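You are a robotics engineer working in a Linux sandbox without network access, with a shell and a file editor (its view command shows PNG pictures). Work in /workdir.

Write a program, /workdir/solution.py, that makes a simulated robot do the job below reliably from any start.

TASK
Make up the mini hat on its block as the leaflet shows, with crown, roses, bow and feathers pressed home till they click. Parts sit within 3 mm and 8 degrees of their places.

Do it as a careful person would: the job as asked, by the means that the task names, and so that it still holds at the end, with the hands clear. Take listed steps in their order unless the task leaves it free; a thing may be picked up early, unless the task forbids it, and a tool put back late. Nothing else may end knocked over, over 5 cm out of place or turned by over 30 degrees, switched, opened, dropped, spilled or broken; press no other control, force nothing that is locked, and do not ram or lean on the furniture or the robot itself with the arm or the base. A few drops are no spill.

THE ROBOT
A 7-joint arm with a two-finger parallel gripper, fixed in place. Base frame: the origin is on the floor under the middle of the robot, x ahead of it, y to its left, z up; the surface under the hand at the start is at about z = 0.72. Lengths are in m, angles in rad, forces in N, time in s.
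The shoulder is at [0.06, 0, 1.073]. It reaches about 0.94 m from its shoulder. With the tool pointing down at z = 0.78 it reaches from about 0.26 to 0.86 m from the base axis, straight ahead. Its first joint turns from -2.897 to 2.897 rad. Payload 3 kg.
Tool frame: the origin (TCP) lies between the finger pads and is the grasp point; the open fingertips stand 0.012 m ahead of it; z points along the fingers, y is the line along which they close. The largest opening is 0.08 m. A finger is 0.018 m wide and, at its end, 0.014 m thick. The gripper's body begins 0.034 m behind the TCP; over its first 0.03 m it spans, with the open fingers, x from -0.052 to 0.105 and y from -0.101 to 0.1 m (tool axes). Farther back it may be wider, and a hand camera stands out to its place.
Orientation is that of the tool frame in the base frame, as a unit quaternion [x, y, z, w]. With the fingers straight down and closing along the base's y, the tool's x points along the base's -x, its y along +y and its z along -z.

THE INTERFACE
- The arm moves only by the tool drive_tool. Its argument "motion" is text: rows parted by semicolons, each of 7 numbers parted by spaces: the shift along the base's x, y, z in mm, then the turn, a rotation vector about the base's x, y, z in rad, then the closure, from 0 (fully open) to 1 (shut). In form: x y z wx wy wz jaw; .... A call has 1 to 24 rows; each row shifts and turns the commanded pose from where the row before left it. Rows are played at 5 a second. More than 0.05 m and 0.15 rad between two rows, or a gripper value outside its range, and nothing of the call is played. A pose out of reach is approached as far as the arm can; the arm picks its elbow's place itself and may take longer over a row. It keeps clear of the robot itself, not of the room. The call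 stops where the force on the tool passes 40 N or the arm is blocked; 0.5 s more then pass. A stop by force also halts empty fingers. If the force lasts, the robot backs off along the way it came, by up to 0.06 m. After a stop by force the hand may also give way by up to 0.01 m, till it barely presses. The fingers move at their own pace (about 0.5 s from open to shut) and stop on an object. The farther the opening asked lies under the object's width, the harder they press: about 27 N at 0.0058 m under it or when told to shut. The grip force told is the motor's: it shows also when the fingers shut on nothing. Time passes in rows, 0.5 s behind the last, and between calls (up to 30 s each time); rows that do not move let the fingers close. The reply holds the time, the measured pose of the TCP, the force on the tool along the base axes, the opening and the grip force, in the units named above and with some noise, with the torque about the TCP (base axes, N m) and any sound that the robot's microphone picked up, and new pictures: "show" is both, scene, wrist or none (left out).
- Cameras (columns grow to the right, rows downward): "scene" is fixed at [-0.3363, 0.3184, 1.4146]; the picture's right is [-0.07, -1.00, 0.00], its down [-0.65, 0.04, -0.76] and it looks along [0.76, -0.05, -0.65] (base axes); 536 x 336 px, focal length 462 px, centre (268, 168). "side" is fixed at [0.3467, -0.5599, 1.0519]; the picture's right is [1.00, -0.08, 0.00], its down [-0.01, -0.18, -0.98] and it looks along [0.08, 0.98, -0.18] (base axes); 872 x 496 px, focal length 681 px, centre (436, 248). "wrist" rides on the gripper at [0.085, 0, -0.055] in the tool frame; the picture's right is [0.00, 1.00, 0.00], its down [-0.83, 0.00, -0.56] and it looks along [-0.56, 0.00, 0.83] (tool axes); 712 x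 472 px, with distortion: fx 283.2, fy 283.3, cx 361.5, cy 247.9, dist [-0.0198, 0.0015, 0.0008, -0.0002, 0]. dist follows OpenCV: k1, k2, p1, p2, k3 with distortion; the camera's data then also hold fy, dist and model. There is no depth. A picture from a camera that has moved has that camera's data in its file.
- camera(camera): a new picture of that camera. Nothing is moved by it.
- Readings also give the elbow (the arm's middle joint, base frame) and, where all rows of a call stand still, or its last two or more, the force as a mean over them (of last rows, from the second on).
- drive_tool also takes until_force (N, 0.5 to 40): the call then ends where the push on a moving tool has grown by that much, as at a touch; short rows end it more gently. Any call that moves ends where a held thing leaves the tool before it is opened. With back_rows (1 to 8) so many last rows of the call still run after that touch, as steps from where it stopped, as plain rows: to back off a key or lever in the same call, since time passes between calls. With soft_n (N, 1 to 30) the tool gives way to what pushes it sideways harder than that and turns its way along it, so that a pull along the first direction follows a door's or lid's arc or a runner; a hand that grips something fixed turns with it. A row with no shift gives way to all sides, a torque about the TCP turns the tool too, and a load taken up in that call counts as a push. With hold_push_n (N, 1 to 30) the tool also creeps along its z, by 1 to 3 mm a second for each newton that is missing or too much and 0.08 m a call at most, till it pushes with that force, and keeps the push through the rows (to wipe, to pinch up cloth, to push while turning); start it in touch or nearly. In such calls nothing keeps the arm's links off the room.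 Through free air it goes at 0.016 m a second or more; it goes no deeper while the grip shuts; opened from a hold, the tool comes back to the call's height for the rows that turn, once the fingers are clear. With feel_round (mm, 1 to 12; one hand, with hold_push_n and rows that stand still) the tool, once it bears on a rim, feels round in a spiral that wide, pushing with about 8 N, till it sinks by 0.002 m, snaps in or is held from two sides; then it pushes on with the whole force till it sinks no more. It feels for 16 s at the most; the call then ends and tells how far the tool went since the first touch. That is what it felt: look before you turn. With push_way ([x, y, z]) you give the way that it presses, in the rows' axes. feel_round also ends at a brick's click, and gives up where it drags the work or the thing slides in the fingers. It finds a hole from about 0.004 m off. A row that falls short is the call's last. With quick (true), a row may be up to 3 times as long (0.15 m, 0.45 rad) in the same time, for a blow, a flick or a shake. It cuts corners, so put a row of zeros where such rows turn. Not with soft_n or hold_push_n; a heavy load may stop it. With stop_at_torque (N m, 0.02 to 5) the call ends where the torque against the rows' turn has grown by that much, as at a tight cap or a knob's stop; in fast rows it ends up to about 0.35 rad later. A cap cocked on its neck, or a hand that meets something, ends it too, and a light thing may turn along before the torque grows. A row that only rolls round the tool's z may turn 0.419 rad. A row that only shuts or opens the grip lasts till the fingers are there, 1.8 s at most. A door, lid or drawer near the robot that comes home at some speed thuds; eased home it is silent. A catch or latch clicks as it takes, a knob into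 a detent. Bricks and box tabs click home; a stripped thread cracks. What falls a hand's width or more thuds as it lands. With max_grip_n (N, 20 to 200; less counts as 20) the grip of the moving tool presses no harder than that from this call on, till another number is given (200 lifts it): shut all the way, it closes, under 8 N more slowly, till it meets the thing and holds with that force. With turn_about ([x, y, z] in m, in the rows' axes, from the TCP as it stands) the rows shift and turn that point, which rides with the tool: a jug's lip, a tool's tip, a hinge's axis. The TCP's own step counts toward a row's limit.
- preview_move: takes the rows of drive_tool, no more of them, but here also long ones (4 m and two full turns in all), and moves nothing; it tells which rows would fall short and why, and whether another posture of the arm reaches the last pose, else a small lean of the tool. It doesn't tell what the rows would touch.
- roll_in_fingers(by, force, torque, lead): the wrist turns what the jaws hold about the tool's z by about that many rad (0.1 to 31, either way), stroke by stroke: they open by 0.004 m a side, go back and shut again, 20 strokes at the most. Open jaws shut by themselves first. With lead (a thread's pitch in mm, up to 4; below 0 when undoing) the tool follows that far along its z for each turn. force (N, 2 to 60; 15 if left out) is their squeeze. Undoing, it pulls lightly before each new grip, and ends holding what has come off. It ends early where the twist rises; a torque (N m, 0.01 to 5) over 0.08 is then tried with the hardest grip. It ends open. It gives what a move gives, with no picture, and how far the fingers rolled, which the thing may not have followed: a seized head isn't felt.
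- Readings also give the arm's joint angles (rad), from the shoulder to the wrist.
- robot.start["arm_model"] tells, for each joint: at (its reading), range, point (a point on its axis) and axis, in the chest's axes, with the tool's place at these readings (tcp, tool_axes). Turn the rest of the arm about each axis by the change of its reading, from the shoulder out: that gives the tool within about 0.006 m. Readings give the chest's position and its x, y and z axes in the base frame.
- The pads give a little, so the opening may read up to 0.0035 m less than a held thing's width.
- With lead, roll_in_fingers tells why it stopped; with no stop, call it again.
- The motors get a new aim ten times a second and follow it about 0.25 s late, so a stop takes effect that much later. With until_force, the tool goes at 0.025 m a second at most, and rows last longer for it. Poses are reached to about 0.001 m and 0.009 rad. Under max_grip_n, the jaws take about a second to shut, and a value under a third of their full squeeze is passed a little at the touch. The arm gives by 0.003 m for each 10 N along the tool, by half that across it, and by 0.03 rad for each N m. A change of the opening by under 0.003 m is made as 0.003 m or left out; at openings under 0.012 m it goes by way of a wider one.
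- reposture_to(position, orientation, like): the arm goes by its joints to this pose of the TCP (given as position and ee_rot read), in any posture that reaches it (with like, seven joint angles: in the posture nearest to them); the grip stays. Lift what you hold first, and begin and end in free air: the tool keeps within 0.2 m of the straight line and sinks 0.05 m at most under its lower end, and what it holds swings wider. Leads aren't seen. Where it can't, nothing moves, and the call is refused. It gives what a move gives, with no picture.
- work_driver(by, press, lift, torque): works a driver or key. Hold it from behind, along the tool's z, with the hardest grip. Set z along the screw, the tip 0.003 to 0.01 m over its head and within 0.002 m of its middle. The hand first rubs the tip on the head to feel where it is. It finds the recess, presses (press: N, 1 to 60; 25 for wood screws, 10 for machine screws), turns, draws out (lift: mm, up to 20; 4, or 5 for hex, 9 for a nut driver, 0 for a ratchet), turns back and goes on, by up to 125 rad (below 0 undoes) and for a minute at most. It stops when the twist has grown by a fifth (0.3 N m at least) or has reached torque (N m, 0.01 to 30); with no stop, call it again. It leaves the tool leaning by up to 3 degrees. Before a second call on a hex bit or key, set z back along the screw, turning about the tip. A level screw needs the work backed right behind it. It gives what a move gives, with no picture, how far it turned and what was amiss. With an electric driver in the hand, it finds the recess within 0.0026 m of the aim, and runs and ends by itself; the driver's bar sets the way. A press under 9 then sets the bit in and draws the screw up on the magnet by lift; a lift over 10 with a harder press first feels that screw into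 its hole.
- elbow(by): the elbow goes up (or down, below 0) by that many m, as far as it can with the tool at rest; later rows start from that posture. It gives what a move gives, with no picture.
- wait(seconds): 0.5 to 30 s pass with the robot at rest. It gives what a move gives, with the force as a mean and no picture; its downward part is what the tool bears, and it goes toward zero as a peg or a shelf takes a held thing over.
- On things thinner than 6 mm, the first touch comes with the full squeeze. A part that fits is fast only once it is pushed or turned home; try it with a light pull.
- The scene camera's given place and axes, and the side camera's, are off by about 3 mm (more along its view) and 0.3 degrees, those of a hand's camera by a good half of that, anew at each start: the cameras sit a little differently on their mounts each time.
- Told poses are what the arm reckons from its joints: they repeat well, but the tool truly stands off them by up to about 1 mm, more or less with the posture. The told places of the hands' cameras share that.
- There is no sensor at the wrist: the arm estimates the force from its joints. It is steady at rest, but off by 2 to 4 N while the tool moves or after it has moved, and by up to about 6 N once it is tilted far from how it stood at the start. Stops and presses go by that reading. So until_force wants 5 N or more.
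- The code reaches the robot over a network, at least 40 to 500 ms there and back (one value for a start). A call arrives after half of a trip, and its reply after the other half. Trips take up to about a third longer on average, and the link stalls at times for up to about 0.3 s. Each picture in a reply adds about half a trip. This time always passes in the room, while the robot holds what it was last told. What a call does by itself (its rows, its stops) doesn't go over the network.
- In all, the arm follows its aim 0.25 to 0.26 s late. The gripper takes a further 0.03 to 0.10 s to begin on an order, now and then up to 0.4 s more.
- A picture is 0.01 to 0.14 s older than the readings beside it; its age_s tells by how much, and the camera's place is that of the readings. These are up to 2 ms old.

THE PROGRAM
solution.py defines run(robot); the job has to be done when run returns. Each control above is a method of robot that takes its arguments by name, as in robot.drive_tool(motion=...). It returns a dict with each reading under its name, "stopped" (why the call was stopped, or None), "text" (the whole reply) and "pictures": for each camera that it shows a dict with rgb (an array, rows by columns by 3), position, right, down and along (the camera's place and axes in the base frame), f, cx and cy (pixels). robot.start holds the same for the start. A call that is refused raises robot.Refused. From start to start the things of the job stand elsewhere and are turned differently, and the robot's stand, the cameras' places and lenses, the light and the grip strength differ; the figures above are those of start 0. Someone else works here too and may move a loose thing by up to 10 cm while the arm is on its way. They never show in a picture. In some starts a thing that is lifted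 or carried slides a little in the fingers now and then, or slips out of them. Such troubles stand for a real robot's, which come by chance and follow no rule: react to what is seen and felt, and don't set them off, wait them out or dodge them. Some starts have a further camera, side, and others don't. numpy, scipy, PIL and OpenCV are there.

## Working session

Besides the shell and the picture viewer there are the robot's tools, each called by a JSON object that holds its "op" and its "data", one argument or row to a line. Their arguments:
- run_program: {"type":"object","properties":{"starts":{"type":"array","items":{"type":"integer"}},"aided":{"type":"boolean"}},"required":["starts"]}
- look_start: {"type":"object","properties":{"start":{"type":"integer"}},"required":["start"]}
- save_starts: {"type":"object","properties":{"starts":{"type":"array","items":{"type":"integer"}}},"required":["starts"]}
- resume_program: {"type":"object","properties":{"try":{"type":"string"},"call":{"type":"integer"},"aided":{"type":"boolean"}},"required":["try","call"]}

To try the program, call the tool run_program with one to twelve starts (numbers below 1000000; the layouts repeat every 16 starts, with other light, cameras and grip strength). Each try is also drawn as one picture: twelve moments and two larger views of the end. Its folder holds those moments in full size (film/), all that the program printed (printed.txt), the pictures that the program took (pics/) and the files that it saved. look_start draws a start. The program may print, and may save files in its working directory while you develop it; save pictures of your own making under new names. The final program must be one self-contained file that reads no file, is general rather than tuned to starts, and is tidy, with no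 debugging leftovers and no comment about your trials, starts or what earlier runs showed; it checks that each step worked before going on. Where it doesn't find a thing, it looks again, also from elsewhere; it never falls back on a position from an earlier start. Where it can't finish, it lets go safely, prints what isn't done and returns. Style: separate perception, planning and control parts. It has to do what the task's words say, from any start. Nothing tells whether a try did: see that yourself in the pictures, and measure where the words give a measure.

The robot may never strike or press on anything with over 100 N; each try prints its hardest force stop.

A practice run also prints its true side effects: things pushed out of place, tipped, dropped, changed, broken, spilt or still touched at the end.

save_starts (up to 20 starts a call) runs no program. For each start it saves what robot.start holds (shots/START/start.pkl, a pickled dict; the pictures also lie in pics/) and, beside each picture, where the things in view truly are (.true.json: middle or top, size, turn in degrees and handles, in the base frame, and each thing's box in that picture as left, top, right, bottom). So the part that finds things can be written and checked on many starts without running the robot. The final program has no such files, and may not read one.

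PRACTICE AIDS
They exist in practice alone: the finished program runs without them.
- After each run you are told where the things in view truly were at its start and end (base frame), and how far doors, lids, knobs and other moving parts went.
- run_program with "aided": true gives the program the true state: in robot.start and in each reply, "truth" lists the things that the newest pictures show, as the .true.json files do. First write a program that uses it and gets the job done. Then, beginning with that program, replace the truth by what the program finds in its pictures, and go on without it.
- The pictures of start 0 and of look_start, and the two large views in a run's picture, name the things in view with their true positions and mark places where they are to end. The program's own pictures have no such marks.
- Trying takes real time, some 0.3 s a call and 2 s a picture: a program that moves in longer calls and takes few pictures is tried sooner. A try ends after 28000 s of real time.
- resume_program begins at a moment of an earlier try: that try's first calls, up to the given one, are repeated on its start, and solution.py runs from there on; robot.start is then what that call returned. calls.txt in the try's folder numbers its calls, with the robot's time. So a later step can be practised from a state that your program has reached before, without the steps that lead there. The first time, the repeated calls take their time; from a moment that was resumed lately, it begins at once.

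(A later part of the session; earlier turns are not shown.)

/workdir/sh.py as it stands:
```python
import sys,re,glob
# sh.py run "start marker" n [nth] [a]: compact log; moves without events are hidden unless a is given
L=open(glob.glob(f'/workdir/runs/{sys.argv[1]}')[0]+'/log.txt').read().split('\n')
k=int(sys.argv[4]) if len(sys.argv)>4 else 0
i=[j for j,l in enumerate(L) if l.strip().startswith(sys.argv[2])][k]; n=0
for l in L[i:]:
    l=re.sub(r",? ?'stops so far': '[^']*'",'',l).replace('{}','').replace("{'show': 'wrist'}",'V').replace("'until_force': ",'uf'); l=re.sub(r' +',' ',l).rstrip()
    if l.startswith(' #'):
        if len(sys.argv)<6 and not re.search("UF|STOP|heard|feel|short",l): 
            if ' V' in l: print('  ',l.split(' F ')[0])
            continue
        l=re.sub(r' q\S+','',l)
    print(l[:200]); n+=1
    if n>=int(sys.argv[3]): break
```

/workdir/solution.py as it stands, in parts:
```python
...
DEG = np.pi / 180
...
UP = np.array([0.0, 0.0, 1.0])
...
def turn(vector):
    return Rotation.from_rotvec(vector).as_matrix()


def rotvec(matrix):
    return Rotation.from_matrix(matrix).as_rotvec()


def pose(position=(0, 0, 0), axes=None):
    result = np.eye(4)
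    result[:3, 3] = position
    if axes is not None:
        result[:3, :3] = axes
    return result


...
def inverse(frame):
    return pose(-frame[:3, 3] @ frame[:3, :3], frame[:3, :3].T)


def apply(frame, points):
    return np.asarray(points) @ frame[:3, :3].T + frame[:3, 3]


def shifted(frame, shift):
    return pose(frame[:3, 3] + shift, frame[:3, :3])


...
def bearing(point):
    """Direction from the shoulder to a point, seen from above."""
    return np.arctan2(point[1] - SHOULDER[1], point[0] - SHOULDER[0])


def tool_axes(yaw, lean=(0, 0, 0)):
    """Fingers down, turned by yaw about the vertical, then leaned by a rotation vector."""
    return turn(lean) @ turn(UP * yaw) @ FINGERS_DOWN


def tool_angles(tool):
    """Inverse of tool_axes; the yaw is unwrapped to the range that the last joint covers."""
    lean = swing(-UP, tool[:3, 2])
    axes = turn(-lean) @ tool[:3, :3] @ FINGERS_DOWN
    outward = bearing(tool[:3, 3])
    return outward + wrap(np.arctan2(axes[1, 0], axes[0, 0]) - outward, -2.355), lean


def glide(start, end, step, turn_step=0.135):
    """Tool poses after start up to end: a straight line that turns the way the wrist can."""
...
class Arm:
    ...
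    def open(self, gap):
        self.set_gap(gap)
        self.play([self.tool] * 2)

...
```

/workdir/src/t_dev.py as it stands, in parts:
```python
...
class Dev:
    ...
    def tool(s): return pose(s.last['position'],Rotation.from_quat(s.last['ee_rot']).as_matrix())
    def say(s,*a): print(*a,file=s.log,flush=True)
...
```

View /workdir/tmp/a.png

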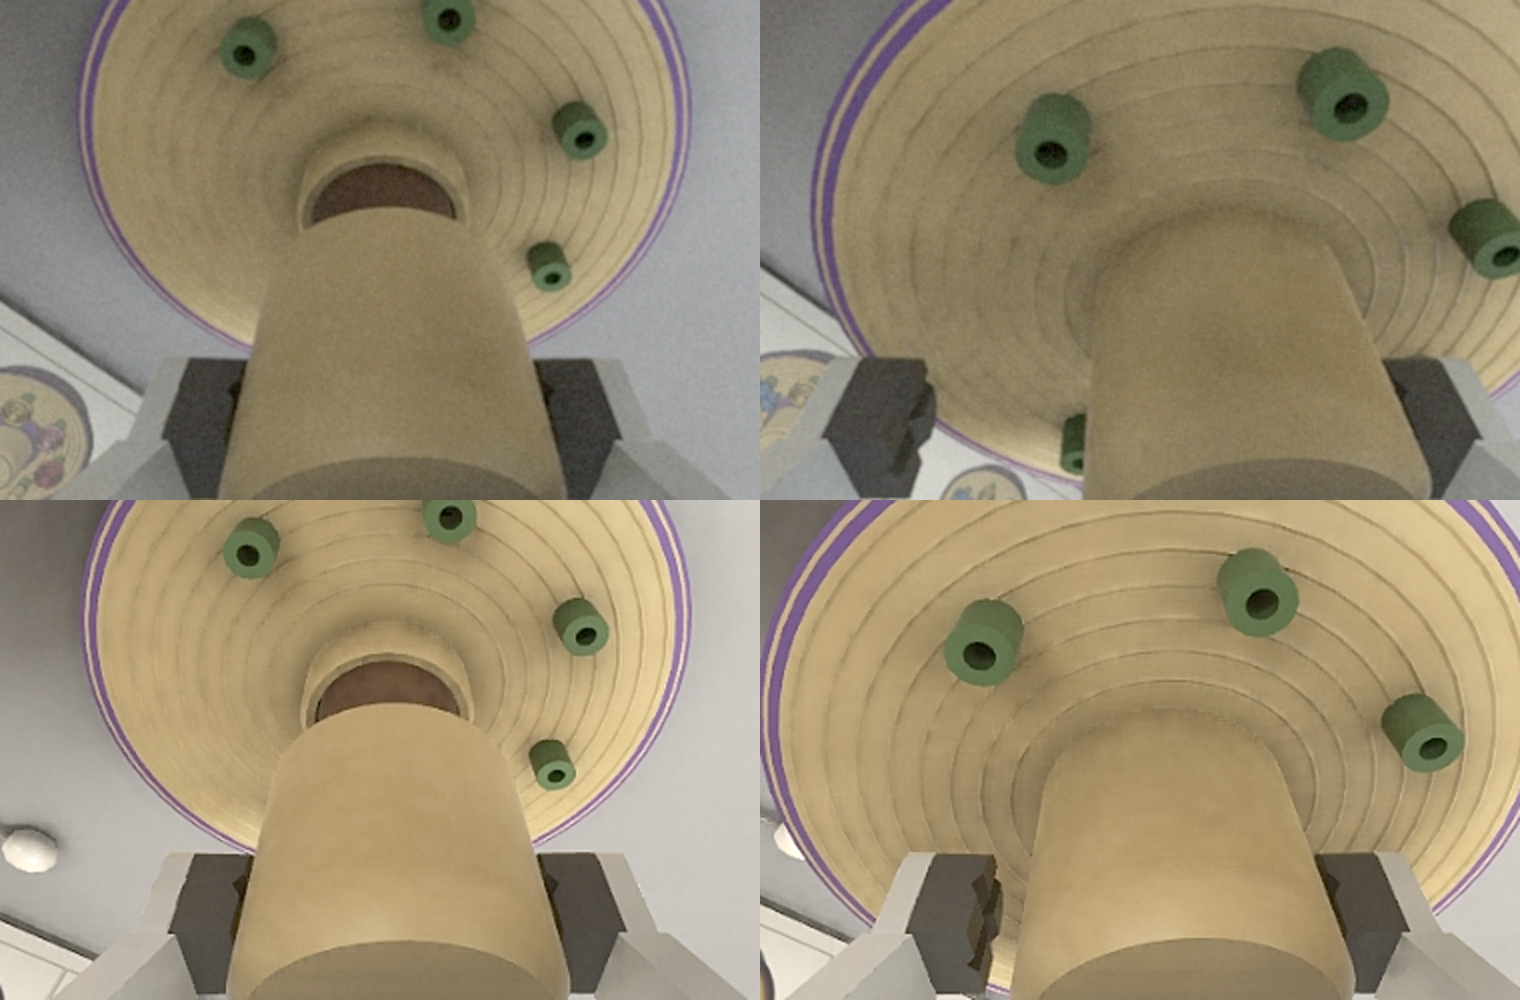

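```bash
cd /workdir && cat > src/t_stuck.py <<'E'
def run(robot):
    d=Dev(robot)
    def go(shift,gap,n=2,rot=0,tag='',**k):
        t0=d.last['t']; row='%f %f %f 0 0 %f %f'%(*(np.array(shift)/n),rot/n,1-gap/80)
        r=d.last=robot.drive_tool(motion=';'.join([row]*n),**k)
        tr=[(np.round(apply(inverse(d.tool),np.array(t['centre']))*1000,1).tolist(),round(t['tilt']),round(t['yaw'])) for t in r.get('truth') or [] if 'crown' in t['name']] if k.get('show') else ''
        if k.get('show') or tag: d.say(tag,shift,gap,round(rot,2),r['ft_force'],r['finger_gap'],r['finger_force'],r['stopped'],tr)
    for i in range(14):
        go([0,0,0],0,tag='close'); go([0,0,0],62,show='wrist'); go([0,0,0],62,rot=1.3*DEG)
E
cat src/[0-5]*.py src/t_dev.py src/t_stuck.py > solution.py; sed -n 88,92p runs/026_start20/calls.txt
```

```text
88 143.4 s drive_tool
89 146.0 s drive_tool
90 147.5 s drive_tool
91 148.8 s drive_tool
92 150.0 s drive_tool
```

{"op": "resume_program", "data": {
  "try": "026_start20",
  "call": 90,
  "aided": true
}}

```text
start 20: the program ran to its end; ended at 198 s after 42 calls; force stops 0; side effects: ht crown is still touched; picture: runs/027_start20/film.png
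truly, at the start (base frame, m): hat block middle [0.362, 0.442, 0.749], turned 82.0 degrees; straw hat brim middle [0.155, 0.55, 0.729], turned -90.0 degrees; hat band middle [0.257, 0.692, 0.726], turned -168.0 degrees; pearl hatpin middle [0.551, 0.194, 0.725], turned -65.0 degrees; straw hat crown middle [0.287, 0.317, 0.743], turned -145.0 degrees; hat feather middle [0.542, 0.384, 0.799], turned -41.0 degrees; hat rose middle [0.464, 0.213, 0.769], turned -41.0 degrees; hat rose middle [0.458, 0.298, 0.769], turned -41.0 degrees; hat rose middle [0.419, 0.253, 0.769], turned -41.0 degrees; hat bow middle [0.503, 0.259, 0.768], turned -41.0 degrees; hat feather middle [0.587, 0.345, 0.799], turned -41.0 degrees; little balloon middle [-0.032, 0.689, 0.763], turned -45.0 degrees; little balloon middle [0.011, 0.732, 0.763], turned -45.0 degrees; brass pole middle [-0.076, 0.733, 0.788], turned -45.0 degrees; brass pole middle [-0.033, 0.776, 0.788], turned -45.0 degrees; little balloon middle [0.053, 0.774, 0.763], turned -45.0 degrees
truly, at the end (base frame, m): hat block middle [0.362, 0.442, 0.749], turned 82.0 degrees; straw hat brim middle [0.362, 0.442, 0.757], turned -79.0 degrees; hat band middle [0.257, 0.692, 0.726], turned -168.0 degrees; pearl hatpin middle [0.551, 0.194, 0.725], turned -65.0 degrees; straw hat crown middle [0.292, 0.318, 0.745], turned -128.0 degrees; hat feather middle [0.542, 0.384, 0.799], turned -41.0 degrees; hat rose middle [0.464, 0.213, 0.769], turned -41.0 degrees; hat rose middle [0.458, 0.298, 0.769], turned -41.0 degrees; hat rose middle [0.419, 0.253, 0.769], turned -41.0 degrees; hat bow middle [0.503, 0.259, 0.768], turned -41.0 degrees; hat feather middle [0.587, 0.345, 0.799], turned -41.0 degrees; trimmings block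 middle [0.5, 0.301, 0.742], turned -41.0 degrees; mini hat leaflet middle [0.571, 0.596, 0.853], turned -45.0 degrees
```

```bash
cd /workdir && cat $(ls -dt runs/* | head -1)/log.txt | cut -c1-200
```

```text
close [0, 0, 0] 0 0 [-1.5, 1.4, 0.0] 0.0498 23.1 None 
 [0, 0, 0] 62 0 [-1.6, 1.5, -0.1] 0.0617 0.1 None [([-0.6, 4.6, 5.4], 4, -145)]
close [0, 0, 0] 0 0 [-0.8, 0.9, -0.1] 0.0503 22.9 None 
 [0, 0, 0] 62 0 [-0.8, 0.9, -0.3] 0.0623 0.1 None [([-0.8, 5.6, 5.3], 4, -143)]
close [0, 0, 0] 0 0 [-1.0, 0.5, 0.3] 0.0503 23.3 None 
 [0, 0, 0] 62 0 [-0.9, 0.5, 0.4] 0.0623 0.1 None [([-0.8, 4.7, 5.2], 4, -142)]
close [0, 0, 0] 0 0 [-0.4, 1.4, 0.5] 0.0499 22.8 None 
 [0, 0, 0] 62 0 [-0.4, 1.4, 0.4] 0.0619 0.1 None [([-0.1, 5.7, 6.4], 3, -141)]
close [0, 0, 0] 0 0 [-0.6, 1.2, 0.8] 0.0501 23.0 None 
 [0, 0, 0] 62 0 [-0.7, 1.4, 0.7] 0.062 0.0 None [([-0.2, 5.6, 6.2], 3, -140)]
close [0, 0, 0] 0 0 [-0.1, 2.2, 0.5] 0.0499 23.4 None 
 [0, 0, 0] 62 0 [-0.1, 2.2, 0.5] 0.0619 0.1 None [([-0.1, 5.3, 6.2], 2, -139)]
close [0, 0, 0] 0 0 [-1.4, 1.8, -0.1] 0.0497 23.0 None 
 [0, 0, 0] 62 0 [-1.4, 1.8, -0.2] 0.0616 0.0 None [([-0.0, -5.5, 5.1], 4, -138)]
close [0, 0, 0] 0 0 [-0.4, 1.1, 0.7] 0.0503 22.9 None 
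 [0, 0, 0] 62 0 [-0.4, 1.1, 0.4] 0.0623 0.0 None [([0.2, -6.3, 4.9], 4, -137)]
close [0, 0, 0] 0 0 [-0.8, 1.3, 0.3] 0.0503 22.7 None 
 [0, 0, 0] 62 0 [-0.8, 1.2, 0.2] 0.0623 0.1 None [([-0.6, -6.5, 5.2], 4, -136)]
close [0, 0, 0] 0 0 [0.5, 0.9, 0.1] 0.0502 22.9 None 
 [0, 0, 0] 62 0 [0.5, 0.9, -0.1] 0.0621 0.1 None [([-0.6, -6.3, 5.0], 3, -134)]
close [0, 0, 0] 0 0 [-0.2, 0.8, 0.1] 0.0502 22.8 None 
 [0, 0, 0] 62 0 [0.5, 1.2, 0.5] 0.0621 0.0 None [([-0.5, -6.3, 5.3], 3, -133)]
close [0, 0, 0] 0 0 [0.9, 0.6, 0.7] 0.0502 22.7 None 
 [0, 0, 0] 62 0 [0.8, 0.7, 0.5] 0.0621 0.0 None [([-0.2, -5.7, 5.1], 3, -132)]
close [0, 0, 0] 0 0 [0.7, 1.1, 0.6] 0.0502 22.9 None 
 [0, 0, 0] 62 0 [0.6, 1.0, 0.5] 0.0621 0.0 None [([-0.1, -5.7, 5.0], 3, -131)]
close [0, 0, 0] 0 0 [-0.2, 1.3, 0.8] 0.0501 22.6 None 
 [0, 0, 0] 62 0 [-0.1, 1.2, 0.7] 0.0621 0.1 None [([-0.9, -5.9, 5.2], 3, -129)]
```

```bash
cd /workdir && cat > src/t_stuck.py <<'E'
def run(robot):
    d=Dev(robot); T0=d.tool
    def go(T,gap,**k):
        rows=[];a=d.tool
        for p in glide(a,T,.02)+[T]:
            rows.append(' '.join('%.5f'%v for v in [*(p[:3,3]-a[:3,3])*1000,*rotvec(p[:3,:3]@a[:3,:3].T),1-gap/80])); a=p
        r=d.last=robot.drive_tool(motion=';'.join(rows),**k); return r
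    def test(T,tag,**k):
        go(T,62); r=go(d.tool,0,**k); g=r['finger_gap'],r['finger_force']; r=go(d.tool,62,show='wrist')
        t=[t for t in r['truth'] if 'crown' in t['name']][0]; y=apply(inverse(d.tool),np.array(t['centre']))[1]*1000
        d.say(tag,g,'y %.1f'%y,'tilt',t['tilt'],'rel yaw %.1f'%((tool_angles(d.tool)[0]/DEG-t['yaw'])%360),'STUCK' if abs(y)>3 else '')
        return abs(y)>3
    for pitch in (18,12):
        for yaw in (0,-1.5,1.5,-3,3,5,7.5,10,12):
            if test(pose(T0[:3,3],turn(UP*yaw*DEG)@T0[:3,:3]@turn((0,pitch*DEG,0))),'pitch %d'%pitch): return
    for yaw in (7.5,5,10,3,12,1.5,0):
        if test(pose(T0[:3,3],turn(UP*yaw*DEG)@T0[:3,:3]),'plain'): return
E
cat src/[0-5]*.py src/t_dev.py src/t_stuck.py > solution.py
```

```text
(no output)
```

{"op": "resume_program", "data": {
  "try": "026_start20",
  "call": 90,
  "aided": true
}}

```text
start 20: the program ran to its end; ended at 234 s after 69 calls; force stops 0; side effects: ht crown is still touched; picture: runs/028_start20/film.png
truly, at the start (base frame, m): hat block middle [0.362, 0.442, 0.749], turned 82.0 degrees; straw hat brim middle [0.155, 0.55, 0.729], turned -90.0 degrees; hat band middle [0.257, 0.692, 0.726], turned -168.0 degrees; pearl hatpin middle [0.551, 0.194, 0.725], turned -65.0 degrees; straw hat crown middle [0.287, 0.317, 0.743], turned -145.0 degrees; hat feather middle [0.542, 0.384, 0.799], turned -41.0 degrees; hat rose middle [0.464, 0.213, 0.769], turned -41.0 degrees; hat rose middle [0.458, 0.298, 0.769], turned -41.0 degrees; hat rose middle [0.419, 0.253, 0.769], turned -41.0 degrees; hat bow middle [0.503, 0.259, 0.768], turned -41.0 degrees; hat feather middle [0.587, 0.345, 0.799], turned -41.0 degrees; little balloon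 middle [-0.032, 0.689, 0.763], turned -45.0 degrees; little balloon middle [0.011, 0.732, 0.763], turned -45.0 degrees; brass pole middle [-0.076, 0.733, 0.788], turned -45.0 degrees; brass pole middle [-0.033, 0.776, 0.788], turned -45.0 degrees; little balloon middle [0.053, 0.774, 0.763], turned -45.0 degrees
truly, at the end (base frame, m): hat block middle [0.362, 0.442, 0.749], turned 82.0 degrees; straw hat brim middle [0.362, 0.442, 0.757], turned -79.0 degrees; hat band middle [0.257, 0.692, 0.726], turned -168.0 degrees; pearl hatpin middle [0.551, 0.194, 0.725], turned -65.0 degrees; straw hat crown middle [0.292, 0.316, 0.746], turned -143.0 degrees; hat feather middle [0.542, 0.384, 0.799], turned -41.0 degrees; hat rose middle [0.464, 0.213, 0.769], turned -41.0 degrees; hat rose middle [0.458, 0.298, 0.769], turned -41.0 degrees; hat rose middle [0.419, 0.253, 0.769], turned -41.0 degrees; hat bow middle [0.503, 0.259, 0.768], turned -41.0 degrees; hat feather middle [0.587, 0.345, 0.799], turned -41.0 degrees; trimmings block middle [0.5, 0.301, 0.742], turned -41.0 degrees; mini hat leaflet middle [0.571, 0.596, 0.853], turned -45.0 degrees
```

```bash
cd /workdir && cat $(ls -dt runs/* | head -1)/log.txt | cut -c1-200
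```

```text
pitch 18 (0.0501, 22.8) y -0.3 tilt 0 rel yaw 233.9 
pitch 18 (0.0501, 23.0) y -0.6 tilt 0 rel yaw 232.7 
pitch 18 (0.0501, 22.9) y 0.2 tilt 0 rel yaw 235.2 
pitch 18 (0.0502, 23.1) y -0.1 tilt 0 rel yaw 232.0 
pitch 18 (0.0503, 23.3) y -0.6 tilt 0 rel yaw 237.1 
pitch 18 (0.0501, 22.9) y 0.2 tilt 0 rel yaw 238.6 
pitch 18 (0.0503, 23.0) y -1.4 tilt 0 rel yaw 240.5 
pitch 18 (0.0504, 23.3) y -0.7 tilt 0 rel yaw 243.0 
pitch 18 (0.0506, 23.1) y -0.3 tilt 0 rel yaw 245.1 
pitch 12 (0.0502, 23.2) y -1.3 tilt 0 rel yaw 232.8 
pitch 12 (0.0502, 22.4) y -0.1 tilt 0 rel yaw 232.9 
pitch 12 (0.0499, 23.0) y 0.9 tilt 0 rel yaw 236.0 
pitch 12 (0.0502, 23.2) y 0.1 tilt 0 rel yaw 232.1 
pitch 12 (0.0504, 22.9) y 0.3 tilt 0 rel yaw 237.9 
pitch 12 (0.0502, 23.2) y -0.3 tilt 0 rel yaw 239.0 
pitch 12 (0.0504, 23.0) y -1.2 tilt 0 rel yaw 241.3 
pitch 12 (0.0504, 23.2) y -0.6 tilt 0 rel yaw 243.9 
pitch 12 (0.0506, 22.5) y -0.2 tilt 0 rel yaw 246.0 
plain (0.0504, 23.4) y 0.4 tilt 0 rel yaw 241.5 
plain (0.0501, 23.4) y -0.7 tilt 0 rel yaw 237.9 
plain (0.0504, 22.9) y 0.5 tilt 0 rel yaw 243.3 
plain (0.0502, 22.6) y 1.8 tilt 0 rel yaw 235.9 
plain (0.0503, 22.6) y -5.4 tilt 5 rel yaw 244.9 STUCK
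```

```bash
cd /workdir && cat > src/t_stuck.py <<'E'
def run(robot):
    d=Dev(robot)
    def go(T,gap,**k):
        rows=[];a=d.tool
        for p in glide(a,T,.03)+[T]:
            rows.append(' '.join('%.5f'%v for v in [*(p[:3,3]-a[:3,3])*1000,*rotvec(p[:3,:3]@a[:3,:3].T),1-gap/80])); a=p
        r=d.last=robot.drive_tool(motion=';'.join(rows),**k); return r
    def truth(name): return [t for t in go(d.tool,d.last['finger_gap']*1000,show='wrist')['truth'] if name in t['name']][0]
    def scan(name,T0,gap,pitch,span):
        out=[]
        for yaw in np.arange(0,span,.6):
            go(pose(T0[:3,3],turn(UP*yaw*DEG)@T0[:3,:3]@turn((0,pitch*DEG,0))),gap); g=go(d.tool,0)['finger_gap']; r=go(d.tool,gap,show='wrist')
            t=[t for t in r['truth'] if name in t['name']][0]; y=apply(inverse(d.tool),np.array(t['centre']))[1]*1000
            out.append('%.1f:%.0f'%((tool_angles(d.tool)[0]/DEG-t['yaw'])%360,y))
            if abs(y)>3.5: out.append('STUCK'); break
        d.say(name,pitch,g,*out)
    def visit(c,z,gap,yaw):
        T=pose([c[0],c[1],z],tool_axes(bearing(c)+yaw)); U=d.tool.copy(); U[2,3]=.88; go(U,d.last['finger_gap']*1000); U=T.copy(); U[2,3]=.88; go(U,gap); go(U,gap); go(shifted(T,UP*.02),gap); go(T,gap); return T
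    scan('brim',d.tool,55,0,16)
    scan('crown',visit([.489,.537],.75,64,0),64,18,12)
    scan('crown',visit([.489,.537],.75,64,0),64,-25,12)
E
cat src/[0-5]*.py src/t_dev.py src/t_stuck.py > solution.py; grep -n "g4[23]\." runs/026_start23/log.txt | head -1;  python sh.py 026_start23 "> take band" 9 1 a
```

```text
119:   #108 181s [235.8 476.2 738.8 y58 l0] F [1.2, -1.1, 0.4] g42.6 q0.13    
> take band
 #217 335s [180.5 457.7 885.2 y75 l0] F [0.3, 0.6, 0.3] g72.6
 #218 336s [180.5 458.6 785.4 y75 l0] F [1.0, -0.5, 0.3] g72.6
 #219 337s [180.6 458.5 785.6 y75 l0] F [0.8, -0.5, 0.5] g72.6 V
 confirm band True [180.1 458.0 720.2 y89.9 t0.2] m0.79(s0.80 c0.99 n243) err(-0.9 -0.0 0.8) true y-3 t0 (0.1s)
 #220 338s [179.8 457.8 774.7 y75 l0] F [0.3, -0.4, 1.2] g72.6
 #221 341s [180.2 458.3 739.6 y75 l0] F [-0.4, -1.5, 0.7] g72.6 {uf7}
 #222 342s [180.1 457.9 735.0 y74 l0] F [-0.5, 0.2, 1.5] g72.6 {uf7}
 #223 344s [180.0 457.9 735.2 y74 l0] F [-0.4, 0.1, 1.4] g57.4
```

{"op": "resume_program", "data": {
  "try": "026_start23",
  "call": 107,
  "aided": true
}}

```text
start 23: the program ran to its end; ended at 374 s after 154 calls; force stops 0; side effects: none; picture: runs/029_start23/film.png
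truly, at the start (base frame, m): hat block middle [0.377, 0.398, 0.749], turned 132.0 degrees; straw hat brim middle [0.218, 0.556, 0.729], turned 54.0 degrees; hat band middle [0.387, 0.744, 0.726], turned -93.0 degrees; pearl hatpin middle [0.407, 0.293, 0.725], turned 115.0 degrees; straw hat crown middle [0.489, 0.537, 0.743], turned -49.0 degrees; hat feather middle [0.604, 0.332, 0.799], turned -24.0 degrees; hat rose middle [0.58, 0.146, 0.769], turned -24.0 degrees; hat rose middle [0.55, 0.225, 0.769], turned -24.0 degrees; hat rose middle [0.525, 0.17, 0.769], turned -24.0 degrees; hat bow middle [0.604, 0.201, 0.768], turned -24.0 degrees; hat feather middle [0.659, 0.308, 0.799], turned -24.0 degrees; little balloon middle [0.074, 0.654, 0.763], turned -45.0 degrees; trimmings block middle [0.589, 0.24, 0.742], turned -24.0 degrees; little balloon middle [0.117, 0.697, 0.763], turned -45.0 degrees
truly, at the end (base frame, m): hat block middle [0.377, 0.398, 0.749], turned 132.0 degrees; straw hat brim middle [0.236, 0.477, 0.729], turned 54.0 degrees; hat band middle [0.387, 0.744, 0.726], turned -93.0 degrees; pearl hatpin middle [0.4, 0.251, 0.725], turned 65.0 degrees; straw hat crown middle [0.484, 0.54, 0.743], turned -46.0 degrees; hat feather middle [0.604, 0.332, 0.799], turned -24.0 degrees; hat rose middle [0.58, 0.146, 0.769], turned -24.0 degrees; hat rose middle [0.55, 0.225, 0.769], turned -24.0 degrees; hat rose middle [0.525, 0.17, 0.769], turned -24.0 degrees; hat bow middle [0.604, 0.201, 0.768], turned -24.0 degrees; hat feather middle [0.659, 0.308, 0.799], turned -24.0 degrees; mini hat leaflet middle [0.647, 0.603, 0.853], turned -43.0 degrees; trimmings block middle [0.589, 0.24, 0.742], turned -24.0 degrees; little balloon middle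 [0.201, 0.781, 0.763], turned -45.0 degrees; little balloon middle [0.159, 0.739, 0.763], turned -45.0 degrees; little balloon middle [0.117, 0.697, 0.763], turned -45.0 degrees
```

```bash
cd /workdir && cat $(ls -dt runs/* | head -1)/log.txt | cut -c1-400; python - <<'E'
s=open('src/t_stuck.py').read(); s=s[:s.index("    scan('brim'")]+"    scan('band',d.tool,70,0,16)\n"; open('src/t_stuck2.py','w').write(s)
E
cat src/[0-5]*.py src/t_dev.py src/t_stuck2.py > solution.py
```

```text
brim 0 0.0429 75.0:-0 75.6:-0 76.4:-0 76.9:-0 77.4:-0 77.9:-0 78.7:-1 79.2:-0 80.0:-1 80.5:-1 80.9:-1 81.5:-1 82.4:-1 82.0:-1 82.6:-1 83.0:-0 83.5:-1 84.1:-0 84.8:-0 85.6:-0 86.1:-1 86.6:-0 87.6:-0 87.6:-1 88.6:-0 89.1:-1 89.6:-1
crown 18 0.0502 100.5:-0 101.0:-0 101.4:-0 102.3:-0 102.4:-0 102.4:0 103.0:0 102.8:-1 103.3:-0 103.5:-0 104.5:-0 104.9:-1 105.8:-0 104.9:0 105.9:0 106.4:-0 106.7:-0 107.9:-0 107.9:-0 108.8:-1
crown -25 0.0502 97.3:6 STUCK
```

{"op": "resume_program", "data": {
  "try": "026_start23",
  "call": 222,
  "aided": true
}}

```text
start 23: the program ran to its end; ended at 438 s after 81 calls; force stops 1, the hardest at 40 N; side effects: none; picture: runs/030_start23/film.png
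truly, at the start (base frame, m): hat block middle [0.377, 0.398, 0.749], turned 132.0 degrees; straw hat brim middle [0.218, 0.556, 0.729], turned 54.0 degrees; hat band middle [0.387, 0.744, 0.726], turned -93.0 degrees; pearl hatpin middle [0.407, 0.293, 0.725], turned 115.0 degrees; straw hat crown middle [0.489, 0.537, 0.743], turned -49.0 degrees; hat feather middle [0.604, 0.332, 0.799], turned -24.0 degrees; hat rose middle [0.58, 0.146, 0.769], turned -24.0 degrees; hat rose middle [0.55, 0.225, 0.769], turned -24.0 degrees; hat rose middle [0.525, 0.17, 0.769], turned -24.0 degrees; hat bow middle [0.604, 0.201, 0.768], turned -24.0 degrees; hat feather middle [0.659, 0.308, 0.799], turned -24.0 degrees; little balloon middle [0.074, 0.654, 0.763], turned -45.0 degrees; trimmings block middle [0.589, 0.24, 0.742], turned -24.0 degrees; little balloon middle [0.117, 0.697, 0.763], turned -45.0 degrees
truly, at the end (base frame, m): hat block middle [0.384, 0.396, 0.749], turned 134.0 degrees; straw hat brim middle [0.383, 0.396, 0.757], turned 5.0 degrees; hat band middle [0.183, 0.458, 0.726], turned -3.0 degrees; pearl hatpin middle [0.4, 0.251, 0.725], turned 65.0 degrees; straw hat crown middle [0.494, 0.536, 0.743], turned -50.0 degrees; hat feather middle [0.604, 0.332, 0.799], turned -24.0 degrees; hat rose middle [0.58, 0.146, 0.769], turned -24.0 degrees; hat rose middle [0.55, 0.225, 0.769], turned -24.0 degrees; hat rose middle [0.525, 0.17, 0.769], turned -24.0 degrees; hat bow middle [0.604, 0.201, 0.768], turned -24.0 degrees; hat feather middle [0.659, 0.308, 0.799], turned -24.0 degrees; little balloon middle [0.074, 0.654, 0.763], turned -45.0 degrees; little balloon middle [0.117, 0.697, 0.763], turned -45.0 degrees; little balloon middle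 [0.159, 0.739, 0.763], turned -45.0 degrees; brass pole middle [0.03, 0.698, 0.788], turned -45.0 degrees; carousel parts board middle [0.117, 0.739, 0.738], turned -45.0 degrees
```

```bash
cd /workdir && cat $(ls -dt runs/* | head -1)/log.txt | cut -c1-400
```

```text
band 0 0.0566 151.4:-0 152.5:-0 152.3:-1 152.2:-1 152.8:-1 153.7:-1 153.7:-1 154.7:-1 155.1:-1 155.6:-1 156.8:-1 157.1:-0 157.6:-0 158.2:-1 158.6:-0 159.4:-0 159.9:-0 160.9:-0 161.9:-1 162.9:-1 163.4:-1 164.3:-0 165.5:-0 166.3:-1 166.8:-0 167.3:-0 168.1:-1
```

```bash
cd /workdir && cat > src/t_stuck.py <<'E'
def run(robot):
    d=Dev(robot)
    def go(shift,gap,n=2,rot=0,**k):
        row='%f %f %f 0 0 %f %f'%(*(np.array(shift)/n),rot/n,1-gap/80)
        r=d.last=robot.drive_tool(motion=';'.join([row]*n),**k)
        tr=[(np.round(apply(inverse(d.tool),np.array(t['centre']))*1000,1).tolist(),round(t['tilt'])) for t in r.get('truth') or [] if 'crown' in t['name'] or 'hat block' in t['name']] if k.get('show') else ''
        d.say(shift,gap,np.round(np.array(r['position'])*1000,1),r['ft_force'],r['finger_gap'],(r['stopped'] or '')[:40],tr)
    go([0,0,0],50,show='wrist'); go([0,0,0],62,show='wrist'); go([0,0,-5],62,4,show='wrist',until_force=15); go([0,0,13],62,show='wrist');go([0,0,-8],62,show='wrist')
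E
cat src/[0-5]*.py src/t_dev.py src/t_stuck.py > solution.py
```

```text
(no output)
```

{"op": "resume_program", "data": {
  "try": "026_start20",
  "call": 100,
  "aided": true
}}

```text
start 20: the program ran to its end; ended at 169 s after 5 calls; force stops 0; side effects: ht crown is still touched; picture: runs/031_start20/film.png
truly, at the start (base frame, m): hat block middle [0.362, 0.442, 0.749], turned 82.0 degrees; straw hat brim middle [0.155, 0.55, 0.729], turned -90.0 degrees; hat band middle [0.257, 0.692, 0.726], turned -168.0 degrees; pearl hatpin middle [0.551, 0.194, 0.725], turned -65.0 degrees; straw hat crown middle [0.287, 0.317, 0.743], turned -145.0 degrees; hat feather middle [0.542, 0.384, 0.799], turned -41.0 degrees; hat rose middle [0.464, 0.213, 0.769], turned -41.0 degrees; hat rose middle [0.458, 0.298, 0.769], turned -41.0 degrees; hat rose middle [0.419, 0.253, 0.769], turned -41.0 degrees; hat bow middle [0.503, 0.259, 0.768], turned -41.0 degrees; hat feather middle [0.587, 0.345, 0.799], turned -41.0 degrees; little balloon middle [-0.032, 0.689, 0.763], turned -45.0 degrees; little balloon middle [0.011, 0.732, 0.763], turned -45.0 degrees; brass pole middle [-0.076, 0.733, 0.788], turned -45.0 degrees; brass pole middle [-0.033, 0.776, 0.788], turned -45.0 degrees; little balloon middle [0.053, 0.774, 0.763], turned -45.0 degrees
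truly, at the end (base frame, m): hat block middle [0.361, 0.442, 0.749], turned 82.0 degrees; straw hat brim middle [0.361, 0.442, 0.76], turned -80.0 degrees; hat band middle [0.257, 0.692, 0.726], turned -168.0 degrees; pearl hatpin middle [0.551, 0.194, 0.725], turned -65.0 degrees; straw hat crown middle [0.36, 0.442, 0.778], turned -135.0 degrees; hat feather middle [0.542, 0.384, 0.799], turned -41.0 degrees; hat rose middle [0.464, 0.213, 0.769], turned -41.0 degrees; hat rose middle [0.458, 0.298, 0.769], turned -41.0 degrees; hat rose middle [0.419, 0.253, 0.769], turned -41.0 degrees; hat bow middle [0.503, 0.259, 0.768], turned -41.0 degrees; hat feather middle [0.587, 0.345, 0.799], turned -41.0 degrees; trimmings block middle [0.5, 0.301, 0.742], turned -41.0 degrees; mini hat leaflet middle [0.571, 0.596, 0.853], turned -45.0 degrees
```

```bash
cd /workdir && cat $(ls -dt runs/* | head -1)/log.txt | cut -c1-400
```

```text
[0, 0, 0] 50 [362.4 440.9 781.5] [-1.3, 1.4, 0.4] 0.0502  [([-0.8, -0.2, 32.5], 0), ([-1.1, 0.1, 6.5], 0)]
[0, 0, 0] 62 [365.6 441.7 782.1] [2.6, 3.1, -0.4] 0.0614  [([-0.7, 4.1, 33.2], 0), ([-0.2, 5.6, 6.2], 1)]
[0, 0, -5] 62 [366.  441.8 781.2] [3.0, 2.6, 7.5] 0.0614  [([-0.6, 4.3, 32.3], 0), ([-0.0, 5.0, 6.3], 0)]
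[0, 0, 13] 62 [363.5 441.1 789.7] [0.4, 1.6, -1.7] 0.0617  [([-0.9, 1.8, 40.7], 0), ([-0.7, 4.4, 3.8], 6)]
[0, 0, -8] 62 [364.9 442.  783.3] [1.6, 1.9, 3.5] 0.0616  [([-0.3, 3.4, 34.4], 0), ([-0.8, 4.7, 5.4], 3)]
```

```bash
cd /workdir && python - <<'E'
s=open('src/t_stuck.py').read(); s=s[:s.index("    go([0,0,0],50")]+"    go([0,0,0],62); go([0,0,-7],62,5,until_force=25); go([0,0,-10],62,6,show='wrist',until_force=28); go([0,0,12],62,show='wrist');go([0,0,-8],62,show='wrist')\n"; open('src/t_stuck.py','w').write(s)
E
cat src/[0-5]*.py src/t_dev.py src/t_stuck.py > solution.py
```

```text
(no output)
```

{"op": "resume_program", "data": {
  "try": "026_start20",
  "call": 100,
  "aided": true
}}

```text
start 20: the program ran to its end; ended at 170 s after 5 calls; force stops 1, the hardest at 40 N; side effects: none; picture: runs/032_start20/film.png
truly, at the start (base frame, m): hat block middle [0.362, 0.442, 0.749], turned 82.0 degrees; straw hat brim middle [0.155, 0.55, 0.729], turned -90.0 degrees; hat band middle [0.257, 0.692, 0.726], turned -168.0 degrees; pearl hatpin middle [0.551, 0.194, 0.725], turned -65.0 degrees; straw hat crown middle [0.287, 0.317, 0.743], turned -145.0 degrees; hat feather middle [0.542, 0.384, 0.799], turned -41.0 degrees; hat rose middle [0.464, 0.213, 0.769], turned -41.0 degrees; hat rose middle [0.458, 0.298, 0.769], turned -41.0 degrees; hat rose middle [0.419, 0.253, 0.769], turned -41.0 degrees; hat bow middle [0.503, 0.259, 0.768], turned -41.0 degrees; hat feather middle [0.587, 0.345, 0.799], turned -41.0 degrees; little balloon middle [-0.032, 0.689, 0.763], turned -45.0 degrees; little balloon middle [0.011, 0.732, 0.763], turned -45.0 degrees; brass pole middle [-0.076, 0.733, 0.788], turned -45.0 degrees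; brass pole middle [-0.033, 0.776, 0.788], turned -45.0 degrees; little balloon middle [0.053, 0.774, 0.763], turned -45.0 degrees
truly, at the end (base frame, m): hat block middle [0.361, 0.442, 0.749], turned 82.0 degrees; straw hat brim middle [0.361, 0.441, 0.757], turned -80.0 degrees; pearl hatpin middle [0.551, 0.194, 0.725], turned -65.0 degrees; straw hat crown middle [0.361, 0.441, 0.775], turned -135.0 degrees; hat feather middle [0.542, 0.384, 0.799], turned -41.0 degrees; hat rose middle [0.464, 0.213, 0.769], turned -41.0 degrees; hat rose middle [0.458, 0.298, 0.769], turned -41.0 degrees; hat rose middle [0.419, 0.253, 0.769], turned -41.0 degrees; hat bow middle [0.503, 0.259, 0.768], turned -41.0 degrees; hat feather middle [0.587, 0.345, 0.799], turned -41.0 degrees; trimmings block middle [0.5, 0.301, 0.742], turned -41.0 degrees; mini hat leaflet middle [0.571, 0.596, 0.853], turned -45.0 degrees
```

```bash
cd /workdir && cat $(ls -dt runs/* | head -1)/log.txt | cut -c1-400
```

```text
[0, 0, 0] 62 [365.  441.6 782.5] [2.4, 2.8, 1.0] 0.0607  
[0, 0, -7] 62 [365.9 442.  781.3] [0.1, 0.2, 14.0] 0.0614  
[0, 0, -10] 62 [363.4 440.2 764.5] [-0.8, 0.3, 1.7] 0.0617 stopped in row 6: the force on the tool  [([-2.1, 1.6, 15.6], 0), ([-1.3, 2.5, -10.4], 0)]
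[0, 0, 12] 62 [363.3 440.3 776.5] [0.1, 1.1, -0.2] 0.0617  [([-1.9, 1.2, 27.6], 0), ([-1.1, 2.1, 1.6], 0)]
[0, 0, -8] 62 [363.3 440.4 768.3] [-1.1, 1.3, 0.6] 0.0617  [([-1.9, 1.5, 19.4], 0), ([-1.0, 2.3, -6.6], 0)]
```

```bash
cd /workdir && cat > tmp/st.py <<'E'
import re,glob,sys,collections,numpy as np
D=collections.defaultdict(list)
for f in sum((glob.glob(f'runs/{p}*/log.txt') for p in sys.argv[1:]),[]):
    for l in open(f):
        m=re.match(r'  (confirm|confirm_seated) (.*?) (True|False) .*m[\d.]+\(s([\d.]+) c([\d.]+) n(\d+)\) err\((.*?)\)',l)
        if m:
            e=np.array(m[7].split(),float); good=np.linalg.norm(e)<(3.2 if 'feather' not in m[2] and 'pin' not in m[2] else 4.5)
            D[m[1][7:9],m[2].split()[-1],bool(good)].append((float(m[4]),float(m[5]),int(m[6])))
for k in sorted(D):
    a=np.array(D[k]); o=np.argsort(a[:,0]); print(k,len(a),'s',a[o[:4],0] if k[2] else a[o[::-1][:4],0],'med %.2f'%np.median(a[:,0]),'c',np.sort(a[:,1])[:2],'n',a[:,2].min())
E
python tmp/st.py 021 024 026; python sh.py 026_start29 "> survey" 60 | grep -v "^   " | cut -c1-150
```

```text
('', 'band', False) 1 s [0.18] med 0.18 c [0.] n 239.0
('', 'band', True) 20 s [0.75 0.76 0.77 0.78] med 0.81 c [0.55 0.97] n 80.0
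('', 'block', True) 22 s [0.5  0.57 0.8  0.84] med 0.95 c [0.85 0.92] n 27.0
('', 'bow', True) 15 s [0.6  0.65 0.68 0.68] med 0.73 c [0.87 0.88] n 59.0
('', 'brim', False) 5 s [0.42 0.23 0.22 0.14] med 0.22 c [0.09 0.1 ] n 314.0
('', 'brim', True) 143 s [0.35 0.44 0.46 0.48] med 0.69 c [0.53 0.53] n 146.0
('', 'crown', False) 2 s [0.29 0.23] med 0.26 c [0.47 1.  ] n 78.0
('', 'crown', True) 25 s [0.66 0.72 0.74 0.76] med 0.84 c [0.92 0.93] n 78.0
('', 'feather', False) 1 s [0.11] med 0.11 c [0.53] n 77.0
('', 'feather', True) 134 s [0.4  0.49 0.5  0.5 ] med 0.60 c [0.21 0.22] n 76.0
('', 'pin', False) 13 s [0.35 0.34 0.33 0.31] med 0.12 c [0.01 0.01] n 51.0
('', 'pin', True) 35 s [0.42 0.47 0.54 0.54] med 0.74 c [0.7  0.72] n 44.0
('', 'rack', True) 153 s [0.65 0.67 0.7  0.72] med 0.83 c [0.8  0.82] n 158.0
('', 'rose', True) 45 s [0.46 0.47 0.49 0.5 ] med 0.60 c [0.81 0.82] n 54.0
('_s', 'band', True) 16 s [0.57 0.71 0.75 0.78] med 0.81 c [0.4  0.49] n 89.0
('_s', 'bow', True) 14 s [0.55 0.6  0.66 0.66] med 0.69 c [0.88 0.9 ] n 45.0
('_s', 'brim', False) 9 s [0.44 0.4  0.38 0.36] med 0.35 c [0.32 0.35] n 425.0
('_s', 'brim', True) 15 s [0.62 0.64 0.67 0.67] med 0.70 c [0.7  0.71] n 322.0
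('_s', 'crown', False) 4 s [0.4  0.39 0.37 0.26] med 0.38 c [0.93 0.95] n 117.0
('_s', 'crown', True) 14 s [0.72 0.72 0.75 0.76] med 0.80 c [0.99 0.99] n 116.0
('_s', 'feather', True) 26 s [0.5  0.53 0.54 0.59] med 0.65 c [0.43 0.45] n 81.0
('_s', 'pin', True) 8 s [0.44 0.69 0.73 0.76] med 0.76 c [0.22 0.32] n 35.0
('_s', 'rose', True) 45 s [0.49 0.51 0.51 0.52] med 0.64 c [0.7  0.71] n 55.0
> survey
> withdraw
 search rack [670.6 192.9 720.0 y-39.1 t0.0] m0.81 (2.4s)
 search block [529.3 336.6 720.0 y0.0 t0.0] m0.72 (1.5s)
 search brim [272.9 528.0 720.0 y136.0 t0.0] m0.74 (5.0s)
 search crown [646.2 394.8 720.0 y0.0 t0.0] m0.83 (0.6s)
 search band [392.9 620.8 720.0 y0.0 t0.0] m0.65 (1.8s)
 confirm rack True [670.4 192.9 720.2 y-39.1 t0.0] m0.79(s0.84 c0.88 n356) err(0.4 0.9 0.2) true y-39 t0 (0.3s)
 search left feather [704.3 282.0 764.2 y-40.2 t0.0] m0.57 (3.0s)
 search right feather [750.8 244.1 764.2 y-39.8 t0.0] m0.57 (3.0s)
 search red rose [636.9 104.0 764.2 y-39.1 t0.0] m0.64 (1.7s)
 search pink rose [628.1 188.5 764.2 y-39.1 t0.0] m0.68 (1.5s)
 search yellow rose [590.3 142.5 764.2 y-39.1 t0.0] m0.61 (1.3s)
 search bow [674.7 150.6 764.2 y-39.5 t0.0] m0.72 (1.4s)
 search pin [-71.8 664.9 727.7 y135.1 t81.5] m0.28 (7.1s)
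 search pin [35.2 445.9 727.7 y-125.8 t81.5] m0.33 (4.2s)
> withdraw
 search pin [605.4 372.2 727.7 y84.4 t81.5] m0.32 (4.1s)
 search pin [523.5 408.8 727.7 y34.2 t81.5] m0.38 (5.5s)
> withdraw
 search pin [159.8 336.1 727.7 y78.2 t81.5] m0.35 (4.4s)
> withdraw
 search pin [774.0 191.3 727.7 y40.7 t81.5] m0.37 (4.5s)
 search pin [257.2 233.7 727.7 y-15.1 t81.5] m0.31 (5.3s)
> mount brim
> withdraw
 plan brim cost 0.7 h[ 0. 0. 11.] grip [0. 0. 8.] at [272.9 528.0 739.0 y68 l0] to [529.3 336.6 767.0 y-45 l0] (0.5s)
> take brim
 confirm brim True [272.8 527.1 720.0 y136.0 t0.0] m0.61(s0.70 c0.76 n460) err(-0.3 0.2 0.2) true y136 t0 (0.1s)
 held brim m0.54(s0.67 c0.65 n482) d[-0.3 -0.1 -0.4] r[ 0. -0. -0.1]; m0.56(s0.69 c0.65 n480) d[-0.1 -0. -0.7] r[-0.2 -0.1 -0.2]; err(-0.0 0.1 0.2) tr
> line_up brim
 held brim m0.58(s0.68 c0.71 n481) d[ 0.1 0. -0.1] r[-0. -0. -0.]; m0.57(s0.68 c0.71 n480) d[ 0.2 0. -0.3] r[-0.3 -0.1 -0.1]; err(0.5 0.5 0.7) true y-
 confirm block True [529.0 336.0 720.1 y0.0 t0.0] m0.96(s0.96 c0.99 n41) err(-0.0 0.0 0.1) true y113 t0 (0.1s)
> insert brim
> release
 confirm_seated brim True [528.8 336.7 748.5 y-9.4 t0.1] off [0. 0. 0.4] m0.63(s0.72 c0.79 n438) err(-0.1 0.7 0.7) true y-9 t0 (0.1s)
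> mount crown
> withdraw
 plan crown cost 0.1 h[ 0. 0. 30.] grip [0. 0. 0.] at [646.2 394.8 750.0 y41 l0] to [528.9 336.7 781.6 y30 l0] (0.3s)
> take crown
 confirm crown True [646.0 394.6 720.3 y0.0 t0.0] m0.87(s0.87 c0.99 n116) err(-0.0 0.6 0.3) true y141 t0 (0.1s)
 held crown m0.90(s0.90 c0.99 n76) d[ 0.5 -0.1 -0.1] r[ 0.3 -0. -0. ]; m0.91(s0.91 c0.99 n76) d[ 0.7 -0. -0.2] r[ 0.5 -0.3 -0.2]; err(0.8 0.6 0.6) tru
> line_up crown
 held crown m0.92(s0.92 c1.00 n76) d[ 0.1 0. -0. ] r[ 0.1 -0.1 0. ]; m0.92(s0.92 c1.00 n76) d[ 0.2 0. -0.1] r[ 0.2 -0.2 0.2]; err(0.5 0.3 0.2) true y1
 confirm brim True [528.9 336.4 748.2 y-9.4 t0.1] m0.60(s0.69 c0.76 n372) err(-0.1 0.4 0.4) true y-9 t0 (0.1s)
> insert crown
 #158 304s [529.7 337.2 782.0 y-1 l0] F [0.1, 0.6, 0.3] g50.6 {uf8} UF {'heard': 'snap'}
> release
 confirm_seated crown True [528.9 336.3 752.7 y-39.7 t0.1] off [0. 0. 1.] m0.83(s0.83 c0.99 n116) err(-0.1 0.3 0.7) true y101 t0 (0.1s)
> mount band
 plan band cost 1.4 h[0. 0. 7.] grip [0. 0. 8.] at [392.9 620.8 735.0 y-2 l0] to [528.9 336.3 767.2 y-45 l0] (0.9s)
> take band
 confirm band True [392.7 620.3 720.1 y0.0 t0.0] m0.83(s0.83 c1.00 n238) err(-0.3 0.3 0.7) true y-99 t0 (0.1s)
 held band m0.71(s0.74 c0.91 n238) d[-0. -0. -0.2] r[0. 0. 0.1]; m0.72(s0.75 c0.91 n242) d[ 0.1 -0. -0.3] r[0.1 0.1 0.5]; err(0.1 1.2 0.3) true y-99 t
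> line_up band
 held band m0.67(s0.74 c0.81 n241) d[ 0.1 0. -0. ] r[-0.1 0. 0. ]; m0.66(s0.73 c0.82 n241) d[ 0.1 0. -0.1] r[-0.2 0.1 0.3]; err(0.9 0.6 0.0) true y-16
 confirm brim True [529.0 336.5 748.2 y-9.4 t0.1] m0.61(s0.69 c0.79 n310) err(0.0 0.5 0.4) true y-9 t0 (0.2s)
> insert band
 #178 338s [529.1 336.3 766.2 y-45 l0] F [0.6, 0.3, -0.5] g57.4 {uf7} UF
> release
```

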